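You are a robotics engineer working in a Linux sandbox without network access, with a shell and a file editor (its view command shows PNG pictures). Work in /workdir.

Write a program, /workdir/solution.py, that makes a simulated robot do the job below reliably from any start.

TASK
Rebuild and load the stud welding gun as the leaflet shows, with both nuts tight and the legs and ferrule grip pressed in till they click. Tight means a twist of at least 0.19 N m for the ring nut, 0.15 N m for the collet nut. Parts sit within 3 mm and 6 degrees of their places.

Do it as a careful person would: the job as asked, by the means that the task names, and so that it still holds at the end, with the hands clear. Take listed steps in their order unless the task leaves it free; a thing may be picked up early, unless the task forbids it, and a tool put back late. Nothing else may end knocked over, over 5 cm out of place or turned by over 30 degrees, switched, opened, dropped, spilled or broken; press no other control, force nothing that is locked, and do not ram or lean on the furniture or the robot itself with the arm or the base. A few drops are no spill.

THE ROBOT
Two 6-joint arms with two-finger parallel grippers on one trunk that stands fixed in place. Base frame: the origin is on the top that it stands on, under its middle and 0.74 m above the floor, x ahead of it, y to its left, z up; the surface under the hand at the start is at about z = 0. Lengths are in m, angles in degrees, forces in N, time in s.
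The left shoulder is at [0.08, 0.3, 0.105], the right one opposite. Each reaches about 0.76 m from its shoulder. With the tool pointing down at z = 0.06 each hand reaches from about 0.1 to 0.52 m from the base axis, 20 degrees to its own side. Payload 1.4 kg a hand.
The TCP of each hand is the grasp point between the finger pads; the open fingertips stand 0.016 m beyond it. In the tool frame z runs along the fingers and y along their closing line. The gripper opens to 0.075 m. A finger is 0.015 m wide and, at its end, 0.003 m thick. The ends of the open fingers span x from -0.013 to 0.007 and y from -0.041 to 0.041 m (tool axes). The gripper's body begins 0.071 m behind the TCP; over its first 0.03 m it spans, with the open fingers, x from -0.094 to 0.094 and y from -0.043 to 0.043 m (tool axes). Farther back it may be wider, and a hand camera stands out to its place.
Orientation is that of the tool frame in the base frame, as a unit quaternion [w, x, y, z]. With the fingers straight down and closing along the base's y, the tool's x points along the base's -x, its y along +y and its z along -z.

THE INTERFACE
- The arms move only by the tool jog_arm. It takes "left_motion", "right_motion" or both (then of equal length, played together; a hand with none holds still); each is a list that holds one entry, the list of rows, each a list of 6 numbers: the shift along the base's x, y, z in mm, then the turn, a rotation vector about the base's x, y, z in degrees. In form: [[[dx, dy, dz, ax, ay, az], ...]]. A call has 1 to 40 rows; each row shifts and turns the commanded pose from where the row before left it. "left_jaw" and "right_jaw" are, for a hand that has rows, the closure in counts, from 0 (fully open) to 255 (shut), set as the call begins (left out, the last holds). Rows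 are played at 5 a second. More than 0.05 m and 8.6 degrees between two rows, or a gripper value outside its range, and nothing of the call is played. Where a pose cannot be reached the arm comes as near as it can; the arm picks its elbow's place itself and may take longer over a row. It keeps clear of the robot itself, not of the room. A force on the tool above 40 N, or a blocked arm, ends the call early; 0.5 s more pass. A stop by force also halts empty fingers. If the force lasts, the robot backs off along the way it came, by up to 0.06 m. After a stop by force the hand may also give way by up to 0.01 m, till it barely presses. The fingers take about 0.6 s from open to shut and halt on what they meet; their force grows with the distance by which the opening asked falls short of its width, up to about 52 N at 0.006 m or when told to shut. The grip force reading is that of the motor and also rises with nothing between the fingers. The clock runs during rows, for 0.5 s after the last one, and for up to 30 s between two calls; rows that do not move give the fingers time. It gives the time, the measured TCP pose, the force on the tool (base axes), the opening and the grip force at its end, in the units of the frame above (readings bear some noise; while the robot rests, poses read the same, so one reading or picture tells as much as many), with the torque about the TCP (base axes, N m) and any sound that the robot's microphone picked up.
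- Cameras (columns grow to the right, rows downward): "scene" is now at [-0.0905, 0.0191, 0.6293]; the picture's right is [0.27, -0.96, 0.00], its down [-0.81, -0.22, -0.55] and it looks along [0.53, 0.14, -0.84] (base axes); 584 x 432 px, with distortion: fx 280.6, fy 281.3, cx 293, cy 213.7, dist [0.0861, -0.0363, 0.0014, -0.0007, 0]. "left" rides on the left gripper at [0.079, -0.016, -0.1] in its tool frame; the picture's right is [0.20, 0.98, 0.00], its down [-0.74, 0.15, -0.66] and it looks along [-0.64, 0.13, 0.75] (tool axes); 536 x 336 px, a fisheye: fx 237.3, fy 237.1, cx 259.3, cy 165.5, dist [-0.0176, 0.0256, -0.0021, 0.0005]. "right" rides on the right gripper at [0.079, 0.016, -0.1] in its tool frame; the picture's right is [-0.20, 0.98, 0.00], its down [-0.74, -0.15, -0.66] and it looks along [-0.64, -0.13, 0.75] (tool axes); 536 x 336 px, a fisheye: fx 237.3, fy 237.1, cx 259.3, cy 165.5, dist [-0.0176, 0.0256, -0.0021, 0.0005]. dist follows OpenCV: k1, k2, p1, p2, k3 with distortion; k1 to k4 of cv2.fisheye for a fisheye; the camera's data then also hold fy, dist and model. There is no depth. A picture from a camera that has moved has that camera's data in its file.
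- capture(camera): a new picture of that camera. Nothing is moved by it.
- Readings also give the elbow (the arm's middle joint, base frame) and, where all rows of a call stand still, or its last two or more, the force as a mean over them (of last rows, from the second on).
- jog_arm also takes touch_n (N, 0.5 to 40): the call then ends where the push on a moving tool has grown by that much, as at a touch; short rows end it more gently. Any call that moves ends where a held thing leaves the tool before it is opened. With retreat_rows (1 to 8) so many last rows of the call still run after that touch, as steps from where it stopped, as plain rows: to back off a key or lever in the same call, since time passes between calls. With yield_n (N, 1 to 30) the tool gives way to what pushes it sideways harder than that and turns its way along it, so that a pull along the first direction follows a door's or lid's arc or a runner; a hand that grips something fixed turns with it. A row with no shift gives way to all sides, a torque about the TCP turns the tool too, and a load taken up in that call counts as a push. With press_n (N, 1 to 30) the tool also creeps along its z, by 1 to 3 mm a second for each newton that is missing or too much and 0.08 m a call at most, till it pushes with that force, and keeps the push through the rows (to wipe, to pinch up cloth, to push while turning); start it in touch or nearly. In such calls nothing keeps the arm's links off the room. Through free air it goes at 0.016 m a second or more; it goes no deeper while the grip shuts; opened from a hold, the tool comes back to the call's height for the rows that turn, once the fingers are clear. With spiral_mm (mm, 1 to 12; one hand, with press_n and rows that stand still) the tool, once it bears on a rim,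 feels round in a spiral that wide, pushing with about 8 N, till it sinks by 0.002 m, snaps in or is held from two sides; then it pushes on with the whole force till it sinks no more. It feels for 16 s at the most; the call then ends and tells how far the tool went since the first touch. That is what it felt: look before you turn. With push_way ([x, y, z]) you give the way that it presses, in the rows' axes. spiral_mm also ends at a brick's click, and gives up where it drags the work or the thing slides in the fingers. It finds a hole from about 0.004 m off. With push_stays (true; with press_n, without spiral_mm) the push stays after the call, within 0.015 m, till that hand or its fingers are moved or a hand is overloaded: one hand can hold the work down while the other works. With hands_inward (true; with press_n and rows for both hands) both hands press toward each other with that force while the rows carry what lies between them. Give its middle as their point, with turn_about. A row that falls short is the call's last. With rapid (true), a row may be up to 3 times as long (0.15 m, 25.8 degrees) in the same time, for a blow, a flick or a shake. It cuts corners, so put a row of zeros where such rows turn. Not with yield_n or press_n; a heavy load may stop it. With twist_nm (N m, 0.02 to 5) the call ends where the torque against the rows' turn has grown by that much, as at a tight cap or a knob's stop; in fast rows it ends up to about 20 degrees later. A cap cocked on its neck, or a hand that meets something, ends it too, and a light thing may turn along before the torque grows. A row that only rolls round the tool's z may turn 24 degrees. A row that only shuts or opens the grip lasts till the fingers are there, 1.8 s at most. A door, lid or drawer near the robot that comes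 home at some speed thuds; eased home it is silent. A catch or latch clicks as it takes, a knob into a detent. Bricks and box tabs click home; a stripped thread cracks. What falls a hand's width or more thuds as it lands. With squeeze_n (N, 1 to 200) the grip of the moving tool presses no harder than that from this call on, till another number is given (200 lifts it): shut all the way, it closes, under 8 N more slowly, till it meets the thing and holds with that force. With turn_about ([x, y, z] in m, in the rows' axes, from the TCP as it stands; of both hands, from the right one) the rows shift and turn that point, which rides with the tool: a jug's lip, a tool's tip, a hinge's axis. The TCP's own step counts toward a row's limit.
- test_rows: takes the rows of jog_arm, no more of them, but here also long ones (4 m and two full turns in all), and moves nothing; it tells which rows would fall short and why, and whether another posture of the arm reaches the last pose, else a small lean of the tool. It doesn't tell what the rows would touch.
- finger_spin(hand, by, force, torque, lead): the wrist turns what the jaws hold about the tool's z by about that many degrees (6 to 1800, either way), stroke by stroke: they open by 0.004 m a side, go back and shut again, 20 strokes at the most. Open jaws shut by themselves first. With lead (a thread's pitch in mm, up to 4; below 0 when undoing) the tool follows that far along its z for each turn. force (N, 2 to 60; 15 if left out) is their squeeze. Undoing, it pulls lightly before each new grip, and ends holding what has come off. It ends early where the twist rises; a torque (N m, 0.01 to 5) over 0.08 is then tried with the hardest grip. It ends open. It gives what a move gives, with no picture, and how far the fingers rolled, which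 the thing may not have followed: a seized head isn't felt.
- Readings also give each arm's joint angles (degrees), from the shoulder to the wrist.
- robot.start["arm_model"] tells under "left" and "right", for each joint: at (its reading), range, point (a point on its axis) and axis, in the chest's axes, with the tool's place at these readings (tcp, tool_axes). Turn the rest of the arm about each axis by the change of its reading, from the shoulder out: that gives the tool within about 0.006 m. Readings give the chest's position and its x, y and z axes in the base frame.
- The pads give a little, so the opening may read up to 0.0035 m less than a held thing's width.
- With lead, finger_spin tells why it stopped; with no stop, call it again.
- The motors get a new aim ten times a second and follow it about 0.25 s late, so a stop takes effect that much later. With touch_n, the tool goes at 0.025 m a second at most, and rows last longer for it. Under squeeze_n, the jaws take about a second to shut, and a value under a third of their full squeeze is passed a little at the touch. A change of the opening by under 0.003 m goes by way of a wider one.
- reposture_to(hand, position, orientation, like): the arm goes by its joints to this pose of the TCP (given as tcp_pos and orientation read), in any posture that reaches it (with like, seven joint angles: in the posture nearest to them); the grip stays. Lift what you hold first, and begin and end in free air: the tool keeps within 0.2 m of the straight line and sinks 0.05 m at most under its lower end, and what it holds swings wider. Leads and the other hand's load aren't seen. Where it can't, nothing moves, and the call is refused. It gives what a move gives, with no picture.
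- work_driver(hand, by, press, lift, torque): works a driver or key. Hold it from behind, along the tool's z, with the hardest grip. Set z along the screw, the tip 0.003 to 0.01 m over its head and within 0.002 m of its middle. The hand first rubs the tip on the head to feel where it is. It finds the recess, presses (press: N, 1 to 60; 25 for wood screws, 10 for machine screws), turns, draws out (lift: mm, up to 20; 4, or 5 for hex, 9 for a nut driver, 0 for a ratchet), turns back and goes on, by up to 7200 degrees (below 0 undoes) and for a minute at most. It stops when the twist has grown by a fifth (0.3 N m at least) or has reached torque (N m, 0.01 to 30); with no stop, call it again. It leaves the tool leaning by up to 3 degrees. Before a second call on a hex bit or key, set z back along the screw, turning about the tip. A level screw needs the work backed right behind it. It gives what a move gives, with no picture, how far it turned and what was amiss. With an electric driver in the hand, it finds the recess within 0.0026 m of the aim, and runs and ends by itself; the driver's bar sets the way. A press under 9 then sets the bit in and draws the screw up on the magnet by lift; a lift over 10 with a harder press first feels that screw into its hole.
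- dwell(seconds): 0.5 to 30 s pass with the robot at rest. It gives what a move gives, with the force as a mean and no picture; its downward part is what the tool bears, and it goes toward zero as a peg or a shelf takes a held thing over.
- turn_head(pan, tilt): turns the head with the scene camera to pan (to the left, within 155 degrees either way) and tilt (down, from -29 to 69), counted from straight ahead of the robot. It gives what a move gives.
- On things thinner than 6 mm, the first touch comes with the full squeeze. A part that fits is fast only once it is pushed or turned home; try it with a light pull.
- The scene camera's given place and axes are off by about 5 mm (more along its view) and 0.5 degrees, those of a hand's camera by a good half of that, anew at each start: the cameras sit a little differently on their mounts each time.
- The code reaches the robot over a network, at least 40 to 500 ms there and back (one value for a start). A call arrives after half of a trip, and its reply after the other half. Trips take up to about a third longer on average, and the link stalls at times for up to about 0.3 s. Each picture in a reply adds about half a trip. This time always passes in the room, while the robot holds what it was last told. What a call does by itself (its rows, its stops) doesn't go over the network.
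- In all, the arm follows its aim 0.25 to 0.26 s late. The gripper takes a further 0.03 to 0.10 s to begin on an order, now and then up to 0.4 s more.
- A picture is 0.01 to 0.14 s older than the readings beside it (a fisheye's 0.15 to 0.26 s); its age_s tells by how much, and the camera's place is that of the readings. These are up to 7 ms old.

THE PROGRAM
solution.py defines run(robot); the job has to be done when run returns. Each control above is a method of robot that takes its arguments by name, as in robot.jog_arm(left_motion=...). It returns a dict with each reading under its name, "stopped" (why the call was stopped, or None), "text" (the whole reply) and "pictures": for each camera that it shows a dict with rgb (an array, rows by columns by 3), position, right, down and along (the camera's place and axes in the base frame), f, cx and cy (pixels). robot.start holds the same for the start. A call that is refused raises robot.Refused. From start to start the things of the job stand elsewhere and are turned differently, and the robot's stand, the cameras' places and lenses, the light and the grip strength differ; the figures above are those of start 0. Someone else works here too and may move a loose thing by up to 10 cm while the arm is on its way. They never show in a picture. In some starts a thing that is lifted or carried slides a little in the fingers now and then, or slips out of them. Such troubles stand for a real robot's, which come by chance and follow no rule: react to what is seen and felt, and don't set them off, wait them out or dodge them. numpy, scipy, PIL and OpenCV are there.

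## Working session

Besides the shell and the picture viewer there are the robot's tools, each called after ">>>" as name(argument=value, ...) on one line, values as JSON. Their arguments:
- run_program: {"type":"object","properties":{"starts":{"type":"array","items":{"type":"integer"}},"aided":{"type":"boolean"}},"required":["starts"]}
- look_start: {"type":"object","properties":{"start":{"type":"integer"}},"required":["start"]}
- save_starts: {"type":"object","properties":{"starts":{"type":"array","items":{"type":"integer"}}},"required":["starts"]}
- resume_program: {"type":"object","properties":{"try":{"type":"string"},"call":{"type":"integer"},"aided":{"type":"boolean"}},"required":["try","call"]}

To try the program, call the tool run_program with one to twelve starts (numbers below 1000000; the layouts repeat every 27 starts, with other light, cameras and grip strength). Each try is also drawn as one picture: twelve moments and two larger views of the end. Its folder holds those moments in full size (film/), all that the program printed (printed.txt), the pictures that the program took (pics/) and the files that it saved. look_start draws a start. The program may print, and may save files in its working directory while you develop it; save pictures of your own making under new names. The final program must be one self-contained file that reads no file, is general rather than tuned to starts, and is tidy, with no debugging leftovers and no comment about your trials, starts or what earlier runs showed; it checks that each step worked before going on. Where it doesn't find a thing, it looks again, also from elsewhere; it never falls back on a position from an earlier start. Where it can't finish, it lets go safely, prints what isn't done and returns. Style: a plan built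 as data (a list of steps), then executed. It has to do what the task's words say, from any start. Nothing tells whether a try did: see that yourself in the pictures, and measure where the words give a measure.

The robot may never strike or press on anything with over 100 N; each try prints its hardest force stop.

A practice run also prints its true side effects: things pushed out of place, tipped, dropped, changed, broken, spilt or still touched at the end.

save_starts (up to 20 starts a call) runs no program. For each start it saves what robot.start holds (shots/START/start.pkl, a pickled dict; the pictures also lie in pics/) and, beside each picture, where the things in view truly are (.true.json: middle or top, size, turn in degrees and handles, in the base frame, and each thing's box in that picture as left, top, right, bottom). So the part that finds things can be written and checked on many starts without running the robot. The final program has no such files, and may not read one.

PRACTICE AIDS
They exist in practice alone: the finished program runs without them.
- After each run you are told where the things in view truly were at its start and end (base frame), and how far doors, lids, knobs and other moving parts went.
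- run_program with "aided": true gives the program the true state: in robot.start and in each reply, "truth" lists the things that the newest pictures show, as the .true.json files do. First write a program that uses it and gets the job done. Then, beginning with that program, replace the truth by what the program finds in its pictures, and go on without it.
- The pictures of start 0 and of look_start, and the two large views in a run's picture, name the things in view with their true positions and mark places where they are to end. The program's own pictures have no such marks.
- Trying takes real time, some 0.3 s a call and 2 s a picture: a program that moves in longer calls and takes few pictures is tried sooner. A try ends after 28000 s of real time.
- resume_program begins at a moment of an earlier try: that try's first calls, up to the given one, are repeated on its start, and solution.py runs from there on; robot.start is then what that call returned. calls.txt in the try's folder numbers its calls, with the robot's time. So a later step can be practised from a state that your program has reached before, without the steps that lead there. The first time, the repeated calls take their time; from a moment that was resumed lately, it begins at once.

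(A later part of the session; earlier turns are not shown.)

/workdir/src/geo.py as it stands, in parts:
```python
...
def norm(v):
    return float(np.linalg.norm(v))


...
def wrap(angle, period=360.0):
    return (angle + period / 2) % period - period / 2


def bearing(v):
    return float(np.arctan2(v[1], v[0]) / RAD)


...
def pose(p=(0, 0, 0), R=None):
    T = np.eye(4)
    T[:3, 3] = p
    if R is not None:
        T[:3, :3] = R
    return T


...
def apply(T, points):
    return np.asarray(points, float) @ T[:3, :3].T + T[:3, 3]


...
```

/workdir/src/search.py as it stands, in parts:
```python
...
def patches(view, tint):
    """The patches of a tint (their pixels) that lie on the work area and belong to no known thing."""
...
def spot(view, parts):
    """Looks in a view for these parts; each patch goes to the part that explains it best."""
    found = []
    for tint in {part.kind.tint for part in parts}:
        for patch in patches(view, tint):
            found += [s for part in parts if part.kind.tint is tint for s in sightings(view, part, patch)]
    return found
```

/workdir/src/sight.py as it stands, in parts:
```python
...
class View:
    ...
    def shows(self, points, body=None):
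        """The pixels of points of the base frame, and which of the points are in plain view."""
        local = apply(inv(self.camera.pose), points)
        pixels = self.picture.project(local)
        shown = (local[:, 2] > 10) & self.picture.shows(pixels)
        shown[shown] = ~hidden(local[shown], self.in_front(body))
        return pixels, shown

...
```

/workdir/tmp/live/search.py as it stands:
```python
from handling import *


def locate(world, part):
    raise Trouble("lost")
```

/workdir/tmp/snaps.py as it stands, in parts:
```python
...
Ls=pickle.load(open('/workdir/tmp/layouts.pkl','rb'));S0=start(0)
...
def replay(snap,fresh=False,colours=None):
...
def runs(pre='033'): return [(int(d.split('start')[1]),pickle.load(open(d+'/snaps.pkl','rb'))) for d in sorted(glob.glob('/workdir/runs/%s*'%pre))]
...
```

```bash
cd /workdir && cat src/fixtures.py src/search.py src/fitting.py src/plan.py
```

```text
from handling import *

# ---------------------------------------------------------------- finding the gun, the rack, the leaflet and the wall


def lattice(xs, ys, zs):
    return np.array([(x, y, z) for x in xs for y in ys for z in zs], float)


def on_board(xs, shares):
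    """Points in the plane of the leaflet's face, so far from its foot to its top."""
    return np.array([(x, -95 + 150 * share, 4 + 260 * share) for x in xs for share in shares])


# Points of each fixture that show a tint (weight above 0) or must not show it.
GUN_SIGNS = [(lattice((65, 85, 105, 125), (-7, 7), [64]), RED, 1.5),
             (lattice((-18, 18), (-48, -25, 25, 48), [BLOCK_TOP]), SILVER, 1),
             (lattice([-45], (-62, 0, 62), [8]), SILVER, 0.5),
             (lattice([-80], (-60, -20, 20, 60), [0]), BENCH, 0.5)]
RACK_SIGNS = [(lattice((-9, 9), range(-110, 61, 34), [18]), WOOD, 1.5),
              (lattice((-42, 42), range(-110, 61, 56), [0]), BENCH, 1),
              (lattice([0], (-160, 110), [0]), BENCH, 0.3),
              (lattice((-8, 8), (-131, 81), [3]), SILVER, 0.5)]
LEAFLET_SIGNS = [(on_board(range(-190, 191, 38), (0.07, 0.4, 0.93)), PAPER, 0.6),
                 (on_board(range(-180, 181, 40), (0.15, 0.35, 0.55, 0.75, 0.9)), PRINT, 1),
                 (lattice(range(-190, 191, 38), [-120], [0]), BENCH, 0.7),
                 (on_board((-235, 235), (0.05, 0.15, 0.3)), PAPER, -0.3),
                 (on_board((-245, 245), (0.1, 0.3, 0.5, 0.7, 0.9)), PRINT, -0.3),
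                 (on_board(range(-180, 181, 40), [1.13]), PRINT, -0.3)]
WALL_SIGNS = [(lattice([0], range(-900, 901, 60), (15, 80)), BLUE, 1),
              (lattice([-20], range(-900, 901, 60), [0]), BENCH, 0.5),
              (lattice([0], range(-900, 901, 60), [125]), BLUE, -0.5)]


def planar(place):
    return pose((place[0], place[1], 0), rot_z(place[2]))


class Ballot:
    """Lets the colours in a view vote on where a fixture stands."""

    def __init__(self, view, signs):
        self.picture, self.back = view.picture, inv(view.camera.pose)
        width, height = map(int, self.picture.size)
        pixels = np.mgrid[1:height:3, 1:width:3][::-1].transpose(1, 2, 0).astype(float)
        covered = hidden(3000 * self.picture.ray(pixels).reshape(-1, 3), view.in_front(view.world.wall))
        free = cv2.resize(np.float32(~covered).reshape(pixels.shape[:2]), (width, height))
        self.votes = [(points, (self.picture.evidence(tint, 1.2) - 0.4) * free * weight) for points, tint, weight in signs]

    def count(self, places):
        """The votes for places (n, 3), each an x, a y and a yaw."""
        cos, sin, total = np.cos(places[:, 2:] * RAD), np.sin(places[:, 2:] * RAD), 0
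        for points, votes in self.votes:
            x, y, z = points.T
            local = apply(self.back, np.stack([places[:, :1] + cos * x - sin * y, places[:, 1:2] + sin * x + cos * y,
                                               z + 0 * cos], -1))
            pixels = self.picture.project(local)
            total += (self.picture.sample(pixels, votes) * self.picture.shows(pixels) * (local[..., 2] > 0)).mean(1)
        return total

    def favourites(self, places, step, count):
        """The best distinct places near these, which lie about step apart."""
        rng = np.random.default_rng(0)
        for keep, share in ((150, 0.5), (100, 0.3), (100, 0.15), (1000, 0)):
            votes = np.concatenate([self.count(places[i:i + 8000]) for i in range(0, len(places), 8000)])
            places = places[np.argsort(-votes)[:keep]]
            if share:
                places = np.vstack([places, (places[:, None] + rng.normal(size=(keep, 20, 3)) * share * step).reshape(-1, 3)])
        chosen = []
        while len(places) and len(chosen) < count:
            chosen.append(places[0])
            places = places[np.abs((places - places[0]) / step).max(1) > 1.5]
        return chosen


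def find_fixture(view, body, signs, places, step):
    """Puts a fixture at the place that its colours suggest and its edges bear out best."""
    doubt, options = upright(step[0] / 2.5, step[2] / 2.5), []
    for place in Ballot(view, signs).favourites(places, step, 8):
        body.put(planar(place), doubt)
        fit = view.find(body)
        options.append((fit.trust * len(fit.outline) / (len(fit.outline) + 60) if fit else 0, planar(place)))
    trust, T = max(options, key=lambda option: option[0])
    body.put(T, doubt)
    body.found = trust > 0.38 and view.measure(body)
    return body.found


def stock_rack(world, view):
    """Finds the end of the rack at which the legs stand, and puts the stud and the legs in their holes."""
    rack, options = world.rack, []
    for T in (rack.pose @ pose((0, -50, 0), rot_z(180)), rack.pose):
        rack.put(T, upright(2, 0.5))
        for name, hole in IN_RACK.items():
            world.parts[name].put(pose(hole), [0.5, 0.5, 0.3, 1, 1, 1e-3], rack)
        options.append((sum(fit.trust for fit in (view.find(world.parts[name]) for name in IN_RACK) if fit), T))
    rack.put(max(options, key=lambda option: option[0])[1], upright(5, 1))
    if abs(options[0][0] - options[1][0]) < 0.5 or not view.measure(rack):
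        for body in (rack, *(world.parts[name] for name in IN_RACK)):
            body.found = False


def find_fixtures(world, view):
    """Looks in a view of the scene camera for the fixtures that are still missing; tells whether all are known."""
    def anywhere(yaws):
        return np.array([(x, y, yaw) for x, y, _ in WORK_AREA for yaw in yaws])

    if not world.gun.found:
        find_fixture(view, world.gun, GUN_SIGNS, anywhere(range(0, 360, 10)), (15, 15, 10))
    if not world.rack.found and find_fixture(view, world.rack, RACK_SIGNS, anywhere(range(0, 180, 6)), (15, 15, 6)):
        stock_rack(world, view)
    if not world.wall.found:
        places = np.array([(far * np.cos(a * RAD), far * np.sin(a * RAD), a)
                           for far in range(300, 1200, 15) for a in range(-120, 120, 2)])
        world.wall.put(planar(Ballot(view, WALL_SIGNS).favourites(places, (15, 15, 2), 1)[0]), FIXED)
    if not world.leaflet.found:
        places = lattice(range(-100, 1001, 30), range(-900, 901, 30), range(0, 360, 8))
        find_fixture(view, world.leaflet, LEAFLET_SIGNS, places[world.wall.distance(places * [1, 1, 0]) > 80], (30, 30, 8))
    return all(fixture.found for fixture in world.fixtures)
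from fixtures import *

# ---------------------------------------------------------------- finding the loose parts


def patches(view, tint):
    """The patches of a tint (their pixels) that lie on the work area and belong to no known thing."""
    picture, camera = view.picture, view.camera.pose
    pixels = np.argwhere(picture.evidence(tint) > 0.5)[:, ::-1]
    pixels = pixels[picture.shows(pixels)]
    rays = picture.ray(pixels) @ camera[:3, :3].T
    points = camera[:3, 3] + rays * (camera[2, 3] - 3) / np.maximum(-rays[:, 2:], 1e-3)
    near = np.hypot(points[:, 0] - 60, np.abs(points[:, 1]) - 300) < 680
    pixels = pixels[near][view.shows(points[near])[1]]
    mask = np.zeros(picture.rgb.shape[:2], np.uint8)
    mask[pixels[:, 1], pixels[:, 0]] = 1
    labels = cv2.connectedComponents(cv2.dilate(mask, np.ones((2, 2))))[1][pixels[:, 1], pixels[:, 0]]
    return [pixels[labels == label] for label in np.flatnonzero(np.bincount(labels) > 3)]


@dataclass
class Sighting:
    worth: float
    part: Part
    pose: np.ndarray
    info: tuple


def sightings(view, part, patch):
    """The ways in which the part may be what this patch shows."""
    picture, camera = view.picture, view.camera.pose
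    ray = camera[:3, :3] @ picture.ray(patch.mean(0))
    far = (camera[2, 3] - part.middle[2]) / max(-ray[2], 1e-3)
    middle, scale = camera[:3, 3] + far * ray, far / picture.f[0]
    extent = (np.ptp(patch, axis=0) + 1).max() * scale
    if not 0.25 * part.radius < extent < 3 * part.radius + 4 * scale:
        return
    part.put(pose(middle * [1, 1, 0]), FIXED)
    part.found, covers = False, view.in_front(part)
    for yaw in np.arange(0, part.kind.period or 1, 30):
        doubt = spread(upright(3 + 1.5 * scale + part.radius / 8, 10 * bool(part.kind.period)))
        fit = view.fit(part.shape, inv(camera) @ pose(middle * [1, 1, 0], rot_z(yaw)), doubt, covers, part.kind.tint)
        if fit is not None:
            shifts = np.array([(0, 0), (1.5, 0), (-1.5, 0), (0, 1.5), (0, -1.5)])
            rays = picture.ray(patch[::1 + len(patch) // 200, None] + shifts).reshape(-1, 3)
            explained = hidden(3000 * rays, [(part.shape, fit.pose)]).reshape(-1, 5).any(1).mean()
            yield Sighting(explained * (fit.trust + fit.contrast), part, camera @ fit.pose,
                           (fit.trust, fit.contrast, explained, len(fit.outline), len(patch), scale))


def spot(view, parts):
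    """Looks in a view for these parts; each patch goes to the part that explains it best."""
    found = []
    for tint in {part.kind.tint for part in parts}:
        for patch in patches(view, tint):
            found += [s for part in parts if part.kind.tint is tint for s in sightings(view, part, patch)]
    return found
from search import *

# ---------------------------------------------------------------- fitting a part into the gun


@dataclass
class Gate:
    """The height of a part's foot where it has to go into (way 1) or over (way -1) other parts, or the gun."""
    height: float
    way: int
    hosts: tuple


def into(height, *hosts):
    return Gate(height, 1, hosts)


def over(height, *hosts):
    return Gate(height, -1, hosts)


def seen_seated(world, part, seat, proud=1.8):
    """Looks with both hands for the part at its seat in the gun or above it; tells whether it is there."""
    part.put(shifted(seat, UP), [1, 1, 3, 1.5, 1.5, 2], world.gun)
    if not any([world.look(side).measure(part) for side in SIDES]):
        part.lose()
        return False
    miss = inv(seat) @ part.local
    return norm(miss[:2, 3]) < 2.5 and miss[2, 3] < proud and lean(miss) < 5


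@dataclass
class Fitting:
    """A part goes down through its gates to rest (mm over the table) at (0, y) of the gun.

    It is let go drop above that, or pressed in till it clicks."""
    name: str
    rest: float
    gates: list
    y: float = 0
    yaw: float = 0
    click: bool = False
    drop: float = 0

    def __str__(self):
        return f"fitting the {self.name}"

    def place(self, world):
        height = self.rest + self.drop
        return Place(world.gun, pose((0, self.y, height), rot_z(self.yaw)), self.gates[0].height - height + 14, 0)

    def fetch(self, world, part, place):
        """Gets the part into a hand that can bring it to its place, by way of the table if need be."""
        for _ in range(4):
            if isinstance(part.parent, Wrist):
                arm = world.arms[part.parent.side]
                costs, poses = hold_costs(world, part, arm, place, inv(part.local)[None], 7, 0)
                if np.isfinite(costs[0]):
                    return arm, poses[0]
                set_down(world, arm, free_spots(world, part))
            if not part.found:
                locate(world, part)
            move = next_move(world, part, place)
            stand_by(world, world.other(move.arm), [move.tool, move.end])
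            take(world, part, move)
            if move.place is not place:
                set_down(world, move.arm, [move.place])
        raise Trouble(f"no hand gets a good hold of the {part.name}")

    def do(self, world):
        part = world.parts[self.name]
        Insertion(world, part, self, *self.fetch(world, part, self.place(world))).run()


class Insertion:
    """Guides a held part through its gates, watched by the cameras of both hands."""

    def __init__(self, world, part, fitting, arm, goal):
        self.world, self.part, self.fitting, self.arm = world, part, fitting, arm
        self.yaw = bearing((inv(world.gun.pose) @ goal)[:, 0])
        self.gate = fitting.gates[0]

    @property
    def hosts(self):
        return [self.world.parts[name] for name in self.gate.hosts]

    @property
    def height(self):
        return apply(inv(self.world.gun.pose), self.part.position)[2]

    @property
    def engaged(self):
        x, y, z = apply(inv(self.world.gun.pose), self.part.position)
        return np.hypot(x, y - self.fitting.y) < 6 and z < self.fitting.gates[0].height + 8

    def tool(self, height, aside=(0, 0, 0), tilt=(0, 0, 0)):
        """The tool's pose that puts the part's foot so high on the axis of the gate."""
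        gun = self.world.gun.pose
        axes = [inv(gun) @ host.pose for host in self.hosts] or [pose((0, self.fitting.y, 0))]
        points = np.array([T[:3, 3] + T[:3, 2] * (self.gate.height - T[2, 3]) / T[2, 2] for T in axes])
        yaw = self.yaw + (wrap(bearing(points[0] - points[1]) - self.yaw, 180) if len(points) == 2 else 0)
        goal = shifted(gun @ pose((*points.mean(0)[:2], height), rot_z(yaw)), aside)
        return turned(goal, tilt, goal[:3, 3]) @ inv(self.part.local)

    def inspect(self, disturbed=True):
        check_width(self.arm, self.part)
        if disturbed:
            self.part.loosen([0.4, 0.05, 0.4, 0.1, 1.5, 0.7], contact(self.part))
            for host in self.hosts:
                host.sway()
        for arm in self.arm, self.world.other(self.arm):
            view = self.world.look(arm.side)
            if arm is self.arm:
                check_hold(view, self.part)
            else:
                view.measure(self.part)
            for host in self.hosts:
                view.measure(host)

    def move_to(self, height, force=0.0, mm=2.0):
        push = self.arm.give(-force * UP, point=self.part.position)
        self.arm.glide(self.tool(height), mm, 2, push=push, free=False)

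    def line_up(self):
        arm, level = self.arm, self.gate.height
        stand_by(self.world, self.world.other(arm), [self.tool(level)])
        travel(self.world, arm, self.tool(level + 14))
        self.inspect()
        arm.glide(self.tool(level + 6), 3)
        self.inspect(disturbed=False)
        arm.settle(self.tool(level + 4), 0.5, self.part.local[:3, 3], tries=2)

    def go_straight(self):
        if self.height > self.gate.height + 12:
            self.move_to(self.gate.height + 4, mm=4)
        self.move_to(self.gate.height - 4)

    def go_slanted(self, side):
        """Tips the part so that the rims overlap, drags it till they catch, and stands it up."""
        arm, level = self.arm, self.gate.height
        way = side * unit((self.part if self.part.kind.period == 180 else arm).pose[:3, 1] * [1, 1, 0])
        tilt = 5.5 * self.gate.way * np.cross(UP, way)
        for _ in range(2):
            arm.glide(self.tool(level + 4, -1.5 * way, tilt), 3, 3, free=False)
        arm.glide(self.tool(level - 1, -1.5 * way, tilt), 2, free=False)
        centred = arm.joints_along([self.tool(level - 1, tilt=tilt)])[0] + arm.bias
        arm.play([centred + arm.give(drag * way - 2.2 * UP, point=self.part.position)
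                  for drag in np.linspace(0, 1.5, 7)])
        self.move_to(level - 5, 2)

    def enter(self, gate):
        self.gate = gate
        for attempt in range(7):
            if attempt > 0:
                self.move_to(gate.height + 6, mm=3)
                self.inspect()
            self.go_slanted((-1) ** (attempt - 1)) if attempt % 3 else self.go_straight()
            if self.height > gate.height - 2.5:
                self.move_to(gate.height - 3, 2.5)
            if self.height < gate.height - 2.5:
                return
        raise Trouble(f"the {self.part.name} does not go in")

    def go_down(self):
        level = self.fitting.rest + self.fitting.drop
        for force in (0 if self.fitting.drop else 2, 4, 6):
            self.move_to(level, force, mm=3)
            if self.height < level + (5 if self.fitting.click else 1.8):
                return
        raise Trouble(f"the {self.part.name} sticks above its seat")

    def press_home(self):
        for force in (4, 7, 11, 15, 20):
            if "snap" not in self.world.rig.heard:
                self.move_to(self.fitting.rest - 1, force)
        if "snap" not in self.world.rig.heard:
            raise Trouble(f"the {self.part.name} did not click")

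    def withdraw(self):
        if self.engaged and spans(self.arm, self.part):
            self.move_to(self.fitting.gates[0].height + 12, mm=3)

    def run(self):
        world, arm, part, fitting = self.world, self.arm, self.part, self.fitting
        world.rig.heard.clear()
        with undone_by(self.withdraw):
            if not self.engaged:
                self.line_up()
            for gate in fitting.gates:
                if self.height > gate.height - 2.5:
                    self.enter(gate)
            self.go_down()
            if fitting.click:
                self.press_home()
        clear = headroom(part, arm.pose)
        let_go(arm, part, world.gun)
        arm.glide(backed_off(arm, arm.pose, max(clear + 3, 25)), 6, free=False)
        seat = pose((0, fitting.y, fitting.rest), rot_z(self.yaw))
        shows = fitting.rest + part.kind.height > BOSS_TOP
        if shows and not seen_seated(world, part, seat, 7 if fitting.click else 2):
            raise Trouble(f"the {part.name} is not in its seat")
        part.seat_at(seat, world.gun)
from screwing import *

LEGS = ("first gun leg", "second gun leg")
PLAN = [
    Fitting("plunge spring", 90, [into(125)], drop=24),
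    Fitting("gun piston", 112, [into(125)]),
    Fitting("ring nut", 119.7, [over(170, "gun piston"), over(159, "gun piston"), over(125)]),
    Tightening("ring nut", 115, 1.6, 0.19),
    Fitting("dust bellows", 131, [over(170, "gun piston"), over(159, "gun piston")]),
    Fitting("stud collet", 154, [into(170, "gun piston")]),
    Fitting("collet nut", 161.3, [over(192, "stud collet"), over(179, "stud collet"), over(170, "stud collet")]),
    Tightening("collet nut", 158, 1.1, 0.15),
    Fitting("long weld stud", 173, [into(192, "stud collet")]),
    Fitting("first gun leg", 90, [into(114)], y=LEG_SPAN, click=True),
    Fitting("second gun leg", 90, [into(114)], y=-LEG_SPAN, click=True),
    Fitting("foot plate", 194.5, [over(223, *LEGS), over(208, *LEGS)], yaw=90),
    Fitting("ferrule grip", 194.5, [over(223, "long weld stud"), over(213, "foot plate"), into(205, "foot plate")], click=True),
    Fitting("ceramic ferrule", 206, [over(223, "long weld stud"), into(214.5, "ferrule grip")], drop=2),
]
ATTEMPTS = 6


def regroup(world):
    """After a trouble: finds out what the hands still hold, and makes room for a new attempt."""
    for arm in world.arms.values():
        arm.relax()
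        if arm.load is not None and not spans(arm, arm.load):
            arm.load.lose()
            arm.load = None
    if world.setbacks > 1:
        for arm in world.arms.values():
            with suppress(Trouble):
                park(world, arm)


def carry_out(world, step):
    """Does one step of the plan, trying again after a trouble; tells whether it is done."""
    for world.setbacks in range(ATTEMPTS):
        try:
            if world.setbacks:
                regroup(world)
            step.do(world)
            return True
        except Trouble as trouble:
            print(f"While {step}: {trouble}.")
    return False
```

```bash
cd /workdir && cat src/screwing.py; cat tmp/harness.py tmp/snaps.py tmp/fx.py tmp/sol_dev.py solution.py tmp/ed.py py
```

```text
from fitting import *

# ---------------------------------------------------------------- tightening a nut


@dataclass
class Tightening:
    """A nut is screwed down to rest (mm over the table), till it bears a twist (N m) well above needed."""
    name: str
    rest: float
    pitch: float
    needed: float

    def __str__(self):
        return f"tightening the {self.name}"

    def do(self, world):
        Strokes(world, world.parts[self.name], self).run()


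class Strokes:
    """Turns a nut clockwise about the gun's axis, with a new grip for each stroke."""

    YAWS = np.arange(-270, 271, 6)
    PUSH = 2.5

    def __init__(self, world, nut, tightening):
        self.world, self.nut, self.tightening = world, nut, tightening
        self.arm, self.slant, self.first, self.last = self.widest_stroke()
        self.yaw, self.turned, self.start = (self.first + self.last) / 2 + 18, 0.0, nut.seat[2, 3]

    def widest_stroke(self):
        found = []
        for arm in self.world.arms.values():
            space = Space(self.world, arm, self.nut.kind.width + 10, ignore=[self.nut], alone=True)
            for slant in range(0, 41, 5):
                tools = np.array([self.tool(yaw, slant, self.tightening.rest) for yaw in self.YAWS])
                free = np.isfinite(posture_costs(space, tools, 6, spare=3))
                ends = np.flatnonzero(np.diff(np.concatenate([[0], free, [0]]))).reshape(-1, 2)
                away = norm(arm.pose[:3, 3] - self.nut.position)
                found += [(min(6 * (b - a), 220) - slant - away / 8, arm, slant, self.YAWS[b - 1], self.YAWS[a])
                          for a, b in ends if b - a > 5]
        if not found:
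            raise Trouble(f"no arm has room to turn the {self.nut.name}")
        return max(found, key=lambda stroke: stroke[0])[1:]

    def height(self, turned):
        return max(self.start - turned / 360 * self.tightening.pitch, self.tightening.rest)

    def tool(self, yaw, slant, height):
        return self.world.gun.pose @ pose(height * UP) @ holding(self.nut.kind.tips[0], yaw, slant)

    def arc(self, to, step):
        """Joint angles that swing the hand round the axis from its present yaw."""
        return self.arm.joints_along([self.tool(yaw, self.slant, self.height(self.turned + max(self.yaw - yaw, 0)))
                                      for yaw in between(self.yaw, to, step)])

    def read_yaw(self):
        yaw = bearing(np.cross((inv(self.world.gun.pose) @ self.arm.pose)[:3, 1], UP))
        return self.yaw + wrap(yaw - self.yaw)

    def turn(self, to, step, **options):
        """Turns the gripped nut; tells whether it went without a stop."""
        push = self.arm.give(-self.PUSH * UP, point=self.nut.position)
        done = self.arm.follow(self.arc(to, step), push=push, free=False, **options)
        before, self.yaw = self.yaw, (self.yaw + to) / 2
        self.yaw = self.read_yaw()
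        self.turned += before - self.yaw
        return done

    def grip(self):
        self.world.look(self.arm.side)
        self.arm.settle(self.tool(self.yaw, self.slant, self.height(self.turned)), 1.0, tries=2)
        self.arm.grip(200)
        check_width(self.arm, self.nut)

    def release(self):
        self.arm.relax()
        self.arm.open_to(self.nut.kind.width + 10)

    def regrip(self):
        self.release()
        self.arm.must_follow(self.arc(self.first, 7.5))
        self.yaw = self.first
        self.grip()

    def wrench(self):
        """Leads the hand by a few degrees at a time, which bounds the twist; tells whether the nut is tight."""
        for nudge in range(14):
            if self.yaw < self.last + 6:
                self.regrip()
            self.turn(self.yaw - 5, 2.5, rest=2)
            twist_read = self.world.rig.reply[self.arm.side + "_ft_torque"][2]
            if twist_read > 2 * self.tightening.needed + 0.05:
                return True
            if nudge > 0 and twist_read < 0.15:
                break
        return False

    def screw(self):
        expected = (self.start - self.tightening.rest) / self.tightening.pitch * 360
        for _ in range(int((expected + 900) / (self.first - self.last)) + 4):
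            if self.yaw < self.last + 12:
                self.regrip()
            if not self.turn(self.last, 6, twist_nm=self.tightening.needed + 0.1) and self.wrench():
                return
        raise Trouble(f"the {self.nut.name} does not get tight")

    def leave(self):
        self.nut.seat_at(pose(self.height(self.turned) * UP), self.world.gun)
        self.release()
        self.arm.glide(backed_off(self.arm, self.arm.pose, 35), 6, free=False)

    def run(self):
        world, arm, nut, tightening = self.world, self.arm, self.nut, self.tightening
        busy = [self.tool(yaw, self.slant, self.start) for yaw in (self.first, self.last, self.yaw)]
        stand_by(world, world.other(arm), busy)
        travel(world, arm, backed_off(arm, busy[-1], 35), nut.kind.width + 10)
        world.look(arm.side)
        with undone_by(self.leave):
            arm.glide(self.tool(self.yaw, self.slant, self.start), 4)
            self.grip()
            self.screw()
        self.leave()
        seat = pose(tightening.rest * UP)
        seated = seen_seated(world, nut, seat)
        nut.seat_at(seat if seated or not nut.found else pose(nut.local[2, 3] * UP), world.gun)
        if not seated:
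            raise Trouble(f"the {nut.name} is not down on its seat")
import sys,pickle,traceback,time,os
sys.path[:0]=['/workdir','/workdir/src','/workdir/tmp']
from devworld import *
import sight
np.set_printoptions(precision=2,suppress=True,linewidth=170)
LOG=[];STATE=dict(calls=0,tag='',truth=None,t=0)
class Spy:
    def __init__(s,robot): s._r=robot;s.Refused=robot.Refused;s.start=robot.start;STATE['truth']=robot.start.get('truth')
    def __getattr__(s,k):
        def f(**kw):
            STATE['calls']+=1;r=getattr(s._r,k)(**kw)
            if r.get('truth'): STATE['truth']=r['truth']
            STATE['t']=r.get('time_s',STATE['t'])
            extra={k:v for k,v in r.items() if not any(x in k for x in ('tcp_pos','orientation','_force','mean force','torque','_width','joint angles','elbow','chest','head pan','time_s','text','pictures','truth','stopped','joints allow','stops so far','taken','pictures taken'))}
            st=(r.get('stopped') or '').replace('; the commanded pose is now the measured one','').replace(' (the readings are from after the stop)','')
            if (extra and list(extra.values())!=['snap']) or (st and 'torque grew' not in st): print(' [!',STATE['calls'],st,*[str(v)[:90] for v in extra.values()],end=']')
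            return r
        return f
def hook(View):
    _init=View.__init__;_fit=View.fit;_find=View.find
    def init(s,world,name,picture):
        _init(s,world,name,picture)
        s.rec=dict(jpg=cv2.imencode('.png',picture.rgb,[cv2.IMWRITE_PNG_COMPRESSION,1])[1],data=(picture.given,picture.f,picture.c,picture.k,picture.fisheye),cam=name,tag=STATE['tag'],call=STATE['calls'],fits=[],t=STATE['t'],truth=STATE['truth'],
            joints={k:a.joints for k,a in world.arms.items()},width={k:a.width for k,a in world.arms.items()},view=s);LOG.append(s.rec)
        if len(LOG)>1: freeze(LOG[-2])
        if len(LOG)>8: LOG[-4].pop('view',None)
    def fit(s,shape,predicted,doubt,covers,tint=None):
        f=_fit(s,shape,predicted,doubt,covers,tint)
        if f is not None: s.rec['fits'].append((getattr(s,'who','fingers'),f.trust,f.outline.project(f.pose)[0].astype(np.float32),untwist(inv(predicted)@f.pose),f.pose))
        s.who='fingers';freeze(s.rec,True);return f
    def find(s,body,*a,**k): s.who=body.name;return _find(s,body,*a,**k)
    View.__init__,View.fit,View.find=init,fit,find
def freeze(rec,keep=False):
    v=rec.get('view')
    if v is None: return
    if keep or 'camT' not in rec:
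        rec['camT']=v.camera.pose;rec['mount']=v.camera.local;rec['poses']={b.name:b.pose for b in v.world.bodies if b.found};rec['wrists']={k:a.pose for k,a in v.world.arms.items()}
        rec['parents']={b.name:getattr(b.parent,'side',getattr(b.parent,'name',None)) for b in v.world.bodies if b.found}
hook(sight.View)
MOVES=[]
_follow=Arm.follow
def follow(s,path,push=0,free=True,**o):
    q0,a0,path=s.joints,s.aim,np.array(path);b,f=s.bias.copy(),s.friction.copy();r=_follow(s,path,push,free,**o)
    MOVES.append(dict(side=s.side,q0=q0,a0=a0,path=path,q1=s.joints,a1=s.aim,push=push,free=free,done=r,bias=b,friction=f,tag=STATE['tag'],call=STATE['calls'],width=s.width));return r
Arm.follow=follow
def layout(robot):
    T=truths(robot.start['truth']);L=pickle.load(open('/workdir/tmp/layouts.pkl','rb'))
    return min(L.values(),key=lambda l:sum(norm(l[k][:2,3]-T[k][:2,3]) for k in T if k in l and 'leg' not in k))
def seeded(robot):
    w=World(Spy(robot));seed(w,layout(robot))
    for v in w.first_views.values():
        for b in (w.gun,w.rack): v.measure(b)
    return w
def truths(things):
    T={}
    for t in things:
        n=t['name']
        if n in T: n+='2'
        T[n]=pose([t['centre'][0]*1000,t['centre'][1]*1000,t['foot_top_z'][0]*1000],rot_z(t['yaw']))
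    return T
def told(name):
    return [(t['centre'],t['foot_top_z'],t['tilt'],t['yaw']) for t in STATE['truth'] or [] if t['name'] in name]
def checkpoint(w,name,extra=None):
    r=w.rig.robot;w.rig.robot=None;fv=w.first_views;w.first_views=None;rep=w.rig.reply;w.rig.reply={k:v for k,v in rep.items() if k!='pictures'}
    pickle.dump((w,STATE['calls'],extra),open(f'cp_{name}.pkl','wb'));w.rig.robot=r;w.first_views=fv;print('== checkpoint',name,'call',STATE['calls'],'t',STATE['t'])
def restore(robot,path):
    w,STATE['calls'],extra=pickle.load(open(path,'rb'));w.rig.robot=Spy(robot);return w,extra
def guarded(f):
    def run(robot):
        t=time.time()
        try: f(robot)
        except Exception: print(traceback.format_exc()[-1200:])
        for r in LOG: freeze(r);r.pop('view',None)
        pickle.dump(MOVES,open('moves.pkl','wb'));pickle.dump(LOG,open('log.pkl','wb'));print('real %.0f s cpu %.0f s'%(time.time()-t,time.process_time()))
    return run
def tag(t): STATE['tag']=t
import fitting,screwing,handling
def trace(cls,name,fmt):
    f=getattr(cls,name)
    def g(s,*a,**k):
        r=f(s,*a,**k);print(fmt(s,r,*a),end='');return r
    setattr(cls,name,g)
trace(Insertion,'go_straight',lambda s,r:' %g:%.1f'%(s.gate.height,s.height))
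trace(Insertion,'go_slanted',lambda s,r,*a:'/%.1f'%s.height)
trace(Insertion,'go_down',lambda s,r:' d=%.1f'%s.height)
trace(Insertion,'press_home',lambda s,r:' click=%.1f'%s.height)
trace(Strokes,'wrench',lambda s,r:' %s sl%d %d..%d turned %d %s %.2f'%(s.arm.side,s.slant,s.first,s.last,s.turned,r,s.world.rig.reply[s.arm.side+'_ft_torque'][2]))
_seen=fitting.seen_seated
def seen(world,part,seat,*a):
    r=_seen(world,part,seat,*a);print(' seat',untwist(inv(seat)@part.local).round(1)[:5] if part.found else None,end='');return r
fitting.seen_seated=screwing.seen_seated=seen
_hold=handling.check_hold
def hold(view,part):
    T=part.local;_hold(view,part);d=untwist(inv(contact(part))@inv(T)@part.local@contact(part))
    if norm(d[:3])>2 or norm(d[3:5])>4: print(' SLID',d.round(1),end='')
handling.check_hold=fitting.check_hold=hold
def brief(name):
    return ' '.join('(%d,%d z%d-%d t%d y%d)'%(c[0]*1000,c[1]*1000,z[0]*1000,z[1]*1000,t,y) for c,z,t,y in told([name.replace('first ','').replace('second ','')]))
from dev import *
from devworld import *
Ls=pickle.load(open('/workdir/tmp/layouts.pkl','rb'));S0=start(0)
def picture(png,data):
    g,f,c,k,fe=data;return Picture(dict(right=g[:3,0],down=g[:3,1],along=g[:3,2],position=g[:3,3]/1000,rgb=cv2.imdecode(png,1),f=f[0],fy=f[1],cx=c[0],cy=c[1],dist=k[:5 if not fe else 4],model='fisheye' if fe else None))
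BASE=World(Fake(S0));BASE.first_views=None;BASE=pickle.dumps(BASE)
def replay(snap,fresh=False,colours=None):
    c,st,png,data=snap;belief,cams,bodies,arms=pickle.loads(st);w=pickle.loads(BASE);p=picture(png,data);w.table_colours={} if colours is None else colours
    if fresh:
        w.head.local=p.given
        for k,(wr,q,wd) in arms.items(): a=w.arms[k];a.joints=a.wrist.joints=q;a.width=wd
    else:
        w.belief,w.cameras,w.bodies=belief,cams,bodies;w.gun,w.rack,w.leaflet,w.wall=bodies[:4];w.fixtures=bodies[:7];w.parts={b.name:b for b in bodies[7:]};w.head=cams['scene'].parent
        for k,(wr,q,wd) in arms.items(): a=w.arms[k];a.wrist=wr;a.joints=q;a.width=wd
    for b in w.parts.values(): b.kind=KINDS[b.name]
    return w,View(w,c,p)
def runs(pre='033'): return [(int(d.split('start')[1]),pickle.load(open(d+'/snaps.pkl','rb'))) for d in sorted(glob.glob('/workdir/runs/%s*'%pre))]
def err(b,T): d=untwist(inv(T)@b.pose);return '%s(%.0f,%.0f,%.1f)'%('' if b.found else 'NO',d[0],d[1],d[5])
from snaps import *
ims=[]
for s,S in runs():
    T=Ls[s%27];o=[]
    for i in (0,1):
        w,v=replay(S[i],True);find_fixtures(w,v);W=inv(T['gun']@pose([447,0,0]))@w.wall.pose
        o+=[err(w.gun,T['gun']),err(w.rack,T['rack']),err(w.leaflet,T['leaflet']),'W%.0f |'%W[0,3]]
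        if s in (54,63,75): ims.append(v.picture.rgb)
    print(s,*o)
sheet(ims[::2]+ims[1::2],3)
import sys
sys.path[:0]=['/workdir/tmp']
from harness import *
def locate(world,part):
    for arm in world.arms.values(): park(world,arm)
    for c in ('left','right','scene'):
        world.look(c)
        ts=[t for t in STATE['truth'] if t['name'] in part.name]
        if ts:
            t=min(ts,key=lambda t:norm(np.array(t['centre'])*1000-part.position));print(' LOCATE',part.position.round(),t['centre'],t['foot_top_z'],t['tilt'],end='')
            if t['tilt']>8 or t['foot_top_z'][0]>0.002: raise SystemError('fell')
            return part.put(truths([t])[t['name']],upright(3,3*bool(part.kind.period)))
    raise SystemError('not in view')
fitting.locate=locate
@guarded
def run(robot):
    w=seeded(robot)
    for i,step in enumerate(PLAN):
        tag(step.name);print('\n%s t%d c%d'%(step.name,STATE['t'],STATE['calls']),end='')
        try:
            if not carry_out(w,step): return
        finally: w.look('scene');print('',brief(step.name),end='')
import sys
sys.path[:0]=['/workdir/tmp']
from harness import *
@guarded
def run(robot):
    w=seeded(robot);S=[]
    def snap(*cams):
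        for c in cams:
            w.look(c);S.append((c,pickle.dumps((w.belief,w.cameras,w.bodies,{k:(a.wrist,a.joints,a.width) for k,a in w.arms.items()})),LOG[-1]['jpg'],LOG[-1]['data']))
    for arm in w.arms.values(): arm.must_follow(paced(arm.side,[arm.joints,np.array([arm.joints[0],*TUCKED])]))
    snap('scene')
    for arm in w.arms.values(): park(w,arm,50)
    snap('scene')
    for pan in (30,-30):
        w.rig.call('turn_head',pan=pan,tilt=55);snap('scene')
    for arm in w.arms.values():
        sg=1 if arm.side=='left' else -1
        for t in (w.gun.position+50*UP,np.array([400,sg*350,10.]),np.array([180,sg*150,10.])):
            tools,costs=viewpoints(w,arm,t,(-5,10,25),(260,330,400))
            if len(costs):
                try: travel(w,arm,tools[costs.argmin()]);snap(arm.side)
                except Trouble as e: print(e)
        park(w,arm)
    pickle.dump(S,open('snaps.pkl','wb'))
def sub(f,a,b):
    f='/workdir/src/'+f+'.py';s=open(f).read();assert s.count(a)==1,(f,a,s.count(a));open(f,'w').write(s.replace(a,b))
def cut(f,a,b,new):
    f='/workdir/src/'+f+'.py';s=open(f).read();assert s.count(a)==1,(f,a,s.count(a));i=s.index(a);j=len(s) if b is None else s.index(b,i+1);open(f,'w').write(s[:i]+new+s[j:])
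#!/bin/bash
PYTHONPATH=$PYTHONPATH:/workdir:/workdir/src:/workdir/tmp exec python3 "$@"
```

```bash
cd /workdir && sed -n 378,402p src/geo.py; cat tmp/devworld.py; cat dev.py; cat tmp/show.py; ls tmp runs | head -150
```

```text
    """The edge points of one shape that a picture shows, given its pose T in the camera.

    With the shape's tint, its silhouette also counts as a border of that tint."""

    def __init__(self, picture, shape, T, bodies=(), tint=None):
        self.picture, self.tint = picture, tint
        eye = inv(T)[:3, 3]
        points, tangents, curve = edge_points(shape, eye, 2 * norm(eye) / picture.f[0])
        X, along = apply(T, points), tangents @ T[:3, :3].T
        keep = (X[:, 2] > 10) & picture.shows(picture.project(X)) & (np.abs((unit(X) * along).sum(1)) < 0.95)
        keep[keep] = ~hidden(X[keep], [(shape, T), *bodies])
        self.points, self.tangents, self.curve = points[keep], tangents[keep], curve[keep]
        self.outward = np.zeros(len(self))
        if tint is not None:
            aside = unit(np.cross(along, X))[keep] * max(1.0, norm(eye) / picture.f[0])
            ahead, behind = (hidden(3 * (X[keep] + sign * aside), [(shape, T)]) for sign in (1, -1))
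            self.outward = behind * 1.0 - ahead

    def __len__(self):
        return len(self.points)

    def project(self, T):
        pixels = self.picture.project(apply(T, self.points))
        along = unit(self.picture.project(apply(T, self.points + 0.05 * self.tangents)) - pixels)
        return pixels, along[:, ::-1] * [1, -1]
from plan import *
import dev
NAMES={'first gun leg':'gun leg','second gun leg':'gun leg2'}
class Fake:
    Refused=ValueError
    def __init__(s,start): s.start=start
def seed(w,T,noise=2):
    rng=np.random.default_rng(0);n=lambda T,a=1:T@twist(np.r_[rng.normal(size=2)*noise,0,0,0,rng.normal()*a*(noise>0)])
    w.gun.put(n(T['gun'],.5),upright(4,1.5));w.rack.put(n(T['rack'],.5),upright(4,1.5));w.leaflet.put(T['leaflet'],upright(4,1));w.wall.put(T['gun']@pose([447,0,0]),FIXED)
    for name,b in w.parts.items():
        if name in IN_RACK: b.put(pose(IN_RACK[name]),[.5,.5,.3,1,1,1e-3],w.rack)
        else:
            if name in T: b.put(n(T[name],2),upright(4,5 if KINDS[name].period else 0))
import sys,json,pickle,glob
sys.path.insert(0,'/workdir/src');sys.path.insert(0,'/workdir')
from geo import *
from view import *
np.set_printoptions(precision=2,suppress=True,linewidth=170)
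def truth(s): 
    T={}
    for t in json.load(open(f'/workdir/shots/{s}/pics/000_scene.true.json'))['things']:
        n=t['name']
        if n in T: n+='2'
        T[n]=pose([t['centre'][0]*1000,t['centre'][1]*1000,t['foot_top_z'][0]*1000],rot_z(t['yaw']))
    st=T['long weld stud'];T['rack']=pose(st[:3,3]*[1,1,0],st[:3,:3]@rot_z(90));T['gun']=T['rack']@pose([-50,245,0])
    return T
def start(s): return pickle.load(open(f'/workdir/shots/{s}/start.pkl','rb'))
def overlay(pic,pts,scale=4,centre=None,half=None,out=None,flip=None,gain=1):
    allp=np.concatenate([p for p in pts if len(p)]) if centre is None else None
    if centre is None:
        lo,hi=allp.min(0),allp.max(0);centre=(lo+hi)/2;half=(hi-lo).max()/2*1.1+6
    if np.isscalar(half): half=(half,half)
    if out is not None: scale=out/(2*half[0])
    W,H=int(2*half[0]*scale),int(2*half[1]*scale);s=-scale if (pic.fisheye if flip is None else flip) else scale
    M=np.array([[s,0,W/2-s*centre[0]],[0,s,H/2-s*centre[1]]])
    im=cv2.warpAffine(pic.rgb,M,(W,H),flags=cv2.INTER_CUBIC)
    if gain!=1: im=(255*(im/255.)**(1/gain)).astype(np.uint8)
    cols=[(0,255,0),(255,0,255),(0,255,255),(255,255,0),(255,0,0)]
    for k,p in enumerate(pts):
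        for u in (p@M[:,:2].T+M[:,2] if len(p) else []):
            cv2.circle(im,(int(u[0]*16),int(u[1]*16)),14,cols[k%5],-1,cv2.LINE_AA,4)
    return im
def fit6(pic,shape,T,bodies=(),prior=None,spreads=(5,4,3,2,1.5,1,.8,.7),spacing=2):
    T0=T;L=np.diag(1/np.array(prior if prior is not None else [20,20,20,6,6,6.])**2)
    for k,s in enumerate(spreads):
        if k%2==0: o=Outline(pic,shape,T,bodies,spacing)
        if len(o)<5: return T,0,o
        for _ in range(2):
            u,n=o.project(T);J=o.jacobian(T,u,n);r,w=o.match(u,n,s);W=w/(s*s)
            d=np.linalg.solve(J.T@(J*W[:,None])+L,J.T@(W*r)-L@untwist(inv(T0)@T));T=T@twist(d)
    return T,w.mean(),o
def slide(pic,o,T,reach=30):
    u,n=o.project(T);g=cv2.GaussianBlur(pic.tones,(0,0),0.9)
    gx=cv2.Sobel(g,cv2.CV_32F,1,0)/8;gy=cv2.Sobel(g,cv2.CV_32F,0,1)/8
    xx,xy,yy=(gx*gx).sum(2),(gx*gy).sum(2),(gy*gy).sum(2);F=np.dstack([xx-yy,2*xy])/(xx+yy+16)[...,None]
    S=np.stack(np.meshgrid(*[np.arange(-reach,reach+1.)]*2),-1).reshape(-1,2)
    v=pic.sample(u[:,None]+S,F);sc=(v[...,0]*(n[:,0]**2-n[:,1]**2)[:,None]+v[...,1]*(2*n[:,0]*n[:,1])[:,None]).mean(0)
    b=S[sc.argmax()];c=u.mean(0);r0,r1=pic.ray(c),pic.ray(c+b)
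    return pose(R=rot(np.cross(r0,r1)/RAD))@T,sc.max()
import sys
from dev import *
def pic(r):
    p=Picture.__new__(Picture);p.rgb=r['rgb'];p.fisheye=r['data'][4];return p
def full(r):
    g,f,c,k,fe=r['data'];return Picture(dict(right=g[:3,0],down=g[:3,1],along=g[:3,2],position=g[:3,3]/1000,rgb=r['rgb'],f=f[0],fy=f[1],cx=c[0],cy=c[1],dist=k[:5 if not fe else 4],model='fisheye' if fe else None))
def show(L,idx,cols=3,half=(100,75),out=600,dots=True,centre=None,path='/workdir/tmp/a.png'):
    ims=[]
    for i in idx:
        r=L[i];pts=[f[2] for f in r['fits'] if f[0]!='fingers'] if dots else []
        if r['cam']=='scene': im=overlay(pic(r),pts,centre=(292,216),half=(292,292*half[1]/half[0]),out=out,gain=1.3)
        else: im=overlay(pic(r),pts,centre=centre or (268,135),half=half,out=out,gain=1.3)
        ims.append(im)
    sheet(ims,cols,path,labels=['%d %s %s'%(i,L[i]['cam'],L[i]['tag']) for i in idx])
def table(L,idx=None):
    for i in idx or range(len(L)):
        r=L[i];print(i,r['cam'],r['tag'],r['call'],' '.join('%s:%.2f%s'%(f[0].split()[-1][:6],f[1],np.round(f[3],1).tolist() if f[0]!='fingers' and '-v' in sys.argv else '') for f in r['fits']))
if __name__=='__main__':
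    a=[x for x in sys.argv[1:] if x[0]!='-'];run=glob.glob('/workdir/runs/%s*'%a[0])[0] if a and a[0]!='last' else None;L=load(run)
    idx=[j for x in a[1:] for j in (range(int(x.split(':')[0]),min(len(L),int(x.split(':')[1]))) if ':' in x else [int(x)])]
    if '-t' in sys.argv or not idx: table(L,idx)
    if idx: show(L,idx,dots='-n' not in sys.argv,**(dict(half=(260,165),out=620,centre=(260,166)) if '-w' in sys.argv else {}))
runs:
028_start1
028_start12
028_start16
028_start21
028_start25
028_start3
028_start6
028_start9
029_start1
029_start16
029_start20
029_start21
029_start25
029_start3
029_start6
029_start9
030_start0
031_start3
032_start16
032_start20
032_start21
032_start3
032_start6
033_start54
033_start57
033_start63
033_start66
033_start69
033_start70
033_start71
033_start75
033_start79
033_start80

tmp:
F.pkl
__pycache__
a.png
alltruth.py
b.png
ba1.py
ba1s.pkl
c.png
cmp.py
col0.py
colours.pkl
devworld.py
ed.py
err1.py
err2.py
exp.py
fing.py
fr.py
fr2.py
fx.py
gun0.py
harness.py
kin0.py
layouts.pkl
live
m0.png
m1.png
m2.png
m3.png
plans.py
reach.py
selfc.py
selfc2.py
show.py
snaps.py
sol_dev.py
sol_dev_keep.py
src_v1
src_v2
stops.py
sum.py
t.py
t2.py
top.py
```

View /workdir/start0/pics/000_scene.png

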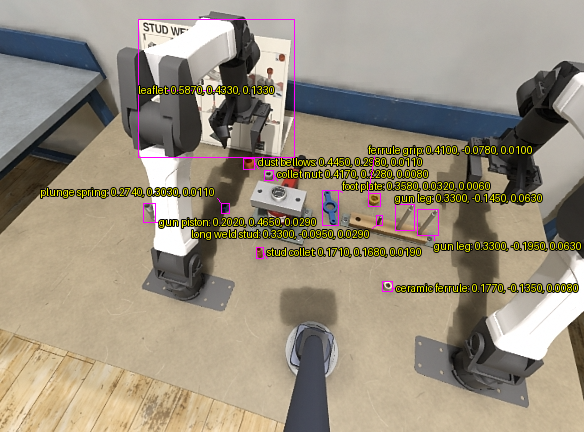

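```bash
cd /workdir && cat > tmp/sp.py <<'EOF'
from snaps import *
import time
R=[]
for s,S in runs():
    T=Ls[s%27];colours={}
    for i,snap in enumerate(S):
        w,v=replay(snap,False,colours)
        loose=[p for p in w.parts.values() if p.name not in IN_RACK]
        vis={p.name:(v.shows(apply(T[p.name],p.middle)[None],p)[1][0],norm(T[p.name][:3,3]-v.camera.position)) for p in loose}
        for p in loose: p.found=False
        t=time.time();F=spot(v,loose);t=time.time()-t
        for f in F:
            near=min(loose,key=lambda p:norm(T[p.name][:2,3]-f.pose[:2,3]));dn=norm(T[near.name][:2,3]-f.pose[:2,3])
            R.append(dict(s=s,i=i,cam=v.name,name=f.part.name,err=norm(T[f.part.name][:2,3]-f.pose[:2,3]),yaw=wrap(bearing(f.pose[:,0])-bearing(T[f.part.name][:,0]),f.part.kind.period or 1),worth=f.worth,info=f.info,near=near.name if dn<25 else None,pos=f.pose[:2,3]))
        for n,(sh,d) in vis.items():
            R.append(dict(s=s,i=i,cam=v.name,name=n,vis=sh,dist=d))
        print(s,i,v.name,'%.1fs'%t,len(F),end='; ')
pickle.dump(R,open('/workdir/tmp/R.pkl','wb'))
EOF
time ./py tmp/sp.py | tail -c 1500
```

```text
Still running in the background as job /tmp/bash_jobs.1000/6db9e0543692 (pid 26938).
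```

```bash
cd /workdir && kill -- -$(cat /tmp/bash_jobs.1000/6db9e0543692/pid); cat > tmp/t.py <<'EOF'
from snaps import *
import time
for s,S in runs()[:4]:
    T=Ls[s%27];colours={}
    for i,snap in enumerate(S):
        t=time.time();w,v=replay(snap,False,colours);t0=time.time()-t
        loose=[p for p in w.parts.values() if p.name not in IN_RACK]
        for p in loose: p.found=False
        t=time.time();n={k:len(patches(v,t_)) for k,t_ in dict(B=BLUE,O=ORANGE,Y=YELLOW,K=BLACK,S=SILVER,C=CREAM).items()}
        print(s,i,v.name,'%.1f %.1fs'%(t0,time.time()-t),n)
EOF
timeout 500 ./py tmp/t.py
```

```text
54 0 scene 0.0 0.6s {'B': 7, 'O': 3, 'Y': 14, 'K': 20, 'S': 49, 'C': 61}
54 1 scene 0.1 0.5s {'B': 7, 'O': 4, 'Y': 26, 'K': 17, 'S': 49, 'C': 60}
54 2 scene 0.1 0.4s {'B': 8, 'O': 3, 'Y': 24, 'K': 11, 'S': 43, 'C': 54}
54 3 scene 0.0 0.4s {'B': 8, 'O': 4, 'Y': 22, 'K': 20, 'S': 48, 'C': 62}
54 4 left 0.0 0.3s {'B': 3, 'O': 2, 'Y': 0, 'K': 19, 'S': 23, 'C': 4}
54 5 left 0.0 0.2s {'B': 2, 'O': 1, 'Y': 2, 'K': 10, 'S': 14, 'C': 7}
54 6 left 0.0 0.4s {'B': 3, 'O': 3, 'Y': 1, 'K': 16, 'S': 21, 'C': 7}
54 7 right 0.0 0.2s {'B': 4, 'O': 4, 'Y': 4, 'K': 20, 'S': 22, 'C': 6}
54 8 right 0.0 0.2s {'B': 5, 'O': 2, 'Y': 16, 'K': 14, 'S': 11, 'C': 15}
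54 9 right 0.0 0.3s {'B': 3, 'O': 1, 'Y': 2, 'K': 11, 'S': 24, 'C': 4}
57 0 scene 0.0 0.5s {'B': 2, 'O': 4, 'Y': 4, 'K': 16, 'S': 21, 'C': 29}
57 1 scene 0.0 0.4s {'B': 2, 'O': 3, 'Y': 13, 'K': 14, 'S': 22, 'C': 38}
57 2 scene 0.0 0.4s {'B': 2, 'O': 3, 'Y': 9, 'K': 11, 'S': 26, 'C': 55}
57 3 scene 0.0 0.4s {'B': 10, 'O': 4, 'Y': 16, 'K': 28, 'S': 30, 'C': 8}
57 4 left 0.0 0.2s {'B': 3, 'O': 4, 'Y': 1, 'K': 13, 'S': 17, 'C': 3}
57 5 left 0.0 0.2s {'B': 1, 'O': 4, 'Y': 1, 'K': 6, 'S': 14, 'C': 3}
57 6 left 0.0 0.3s {'B': 7, 'O': 4, 'Y': 1, 'K': 24, 'S': 25, 'C': 5}
57 7 right 0.0 0.2s {'B': 3, 'O': 2, 'Y': 0, 'K': 19, 'S': 23, 'C': 5}
57 8 right 0.0 0.3s {'B': 6, 'O': 0, 'Y': 0, 'K': 5, 'S': 8, 'C': 1}
57 9 right 0.0 0.4s {'B': 2, 'O': 1, 'Y': 0, 'K': 13, 'S': 12, 'C': 3}
63 0 scene 0.0 0.6s {'B': 21, 'O': 3, 'Y': 11, 'K': 26, 'S': 40, 'C': 55}
63 1 scene 0.0 0.6s {'B': 9, 'O': 3, 'Y': 18, 'K': 23, 'S': 42, 'C': 54}
63 2 scene 0.1 0.4s {'B': 7, 'O': 2, 'Y': 24, 'K': 12, 'S': 32, 'C': 37}
63 3 scene 0.0 0.5s {'B': 8, 'O': 4, 'Y': 15, 'K': 18, 'S': 45, 'C': 71}
63 4 left 0.0 0.3s {'B': 7, 'O': 3, 'Y': 1, 'K': 20, 'S': 27, 'C': 5}
63 5 left 0.0 0.3s {'B': 5, 'O': 1, 'Y': 2, 'K': 13, 'S': 18, 'C': 6}
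63 6 left 0.0 0.4s {'B': 6, 'O': 1, 'Y': 0, 'K': 23, 'S': 28, 'C': 15}
63 7 right 0.0 0.2s {'B': 7, 'O': 4, 'Y': 4, 'K': 16, 'S': 16, 'C': 9}
63 8 right 0.0 0.2s {'B': 5, 'O': 0, 'Y': 10, 'K': 14, 'S': 8, 'C': 3}
63 9 right 0.0 0.3s {'B': 3, 'O': 5, 'Y': 2, 'K': 12, 'S': 19, 'C': 10}
66 0 scene 0.0 0.5s {'B': 7, 'O': 2, 'Y': 12, 'K': 10, 'S': 44, 'C': 22}
66 1 scene 0.0 0.5s {'B': 5, 'O': 3, 'Y': 7, 'K': 10, 'S': 30, 'C': 32}
66 2 scene 0.0 0.4s {'B': 6, 'O': 3, 'Y': 17, 'K': 6, 'S': 38, 'C': 44}
66 3 scene 0.0 0.4s {'B': 5, 'O': 3, 'Y': 14, 'K': 11, 'S': 48, 'C': 69}
66 4 left 0.0 0.3s {'B': 2, 'O': 2, 'Y': 1, 'K': 18, 'S': 22, 'C': 9}
66 5 left 0.0 0.2s {'B': 2, 'O': 2, 'Y': 1, 'K': 7, 'S': 10, 'C': 3}
66 6 left 0.0 0.3s {'B': 3, 'O': 1, 'Y': 0, 'K': 14, 'S': 21, 'C': 10}
66 7 right 0.0 0.2s {'B': 4, 'O': 3, 'Y': 2, 'K': 12, 'S': 21, 'C': 8}
66 8 right 0.0 0.2s {'B': 4, 'O': 0, 'Y': 7, 'K': 3, 'S': 12, 'C': 5}
66 9 right 0.0 0.3s {'B': 2, 'O': 1, 'Y': 0, 'K': 17, 'S': 24, 'C': 9}
```

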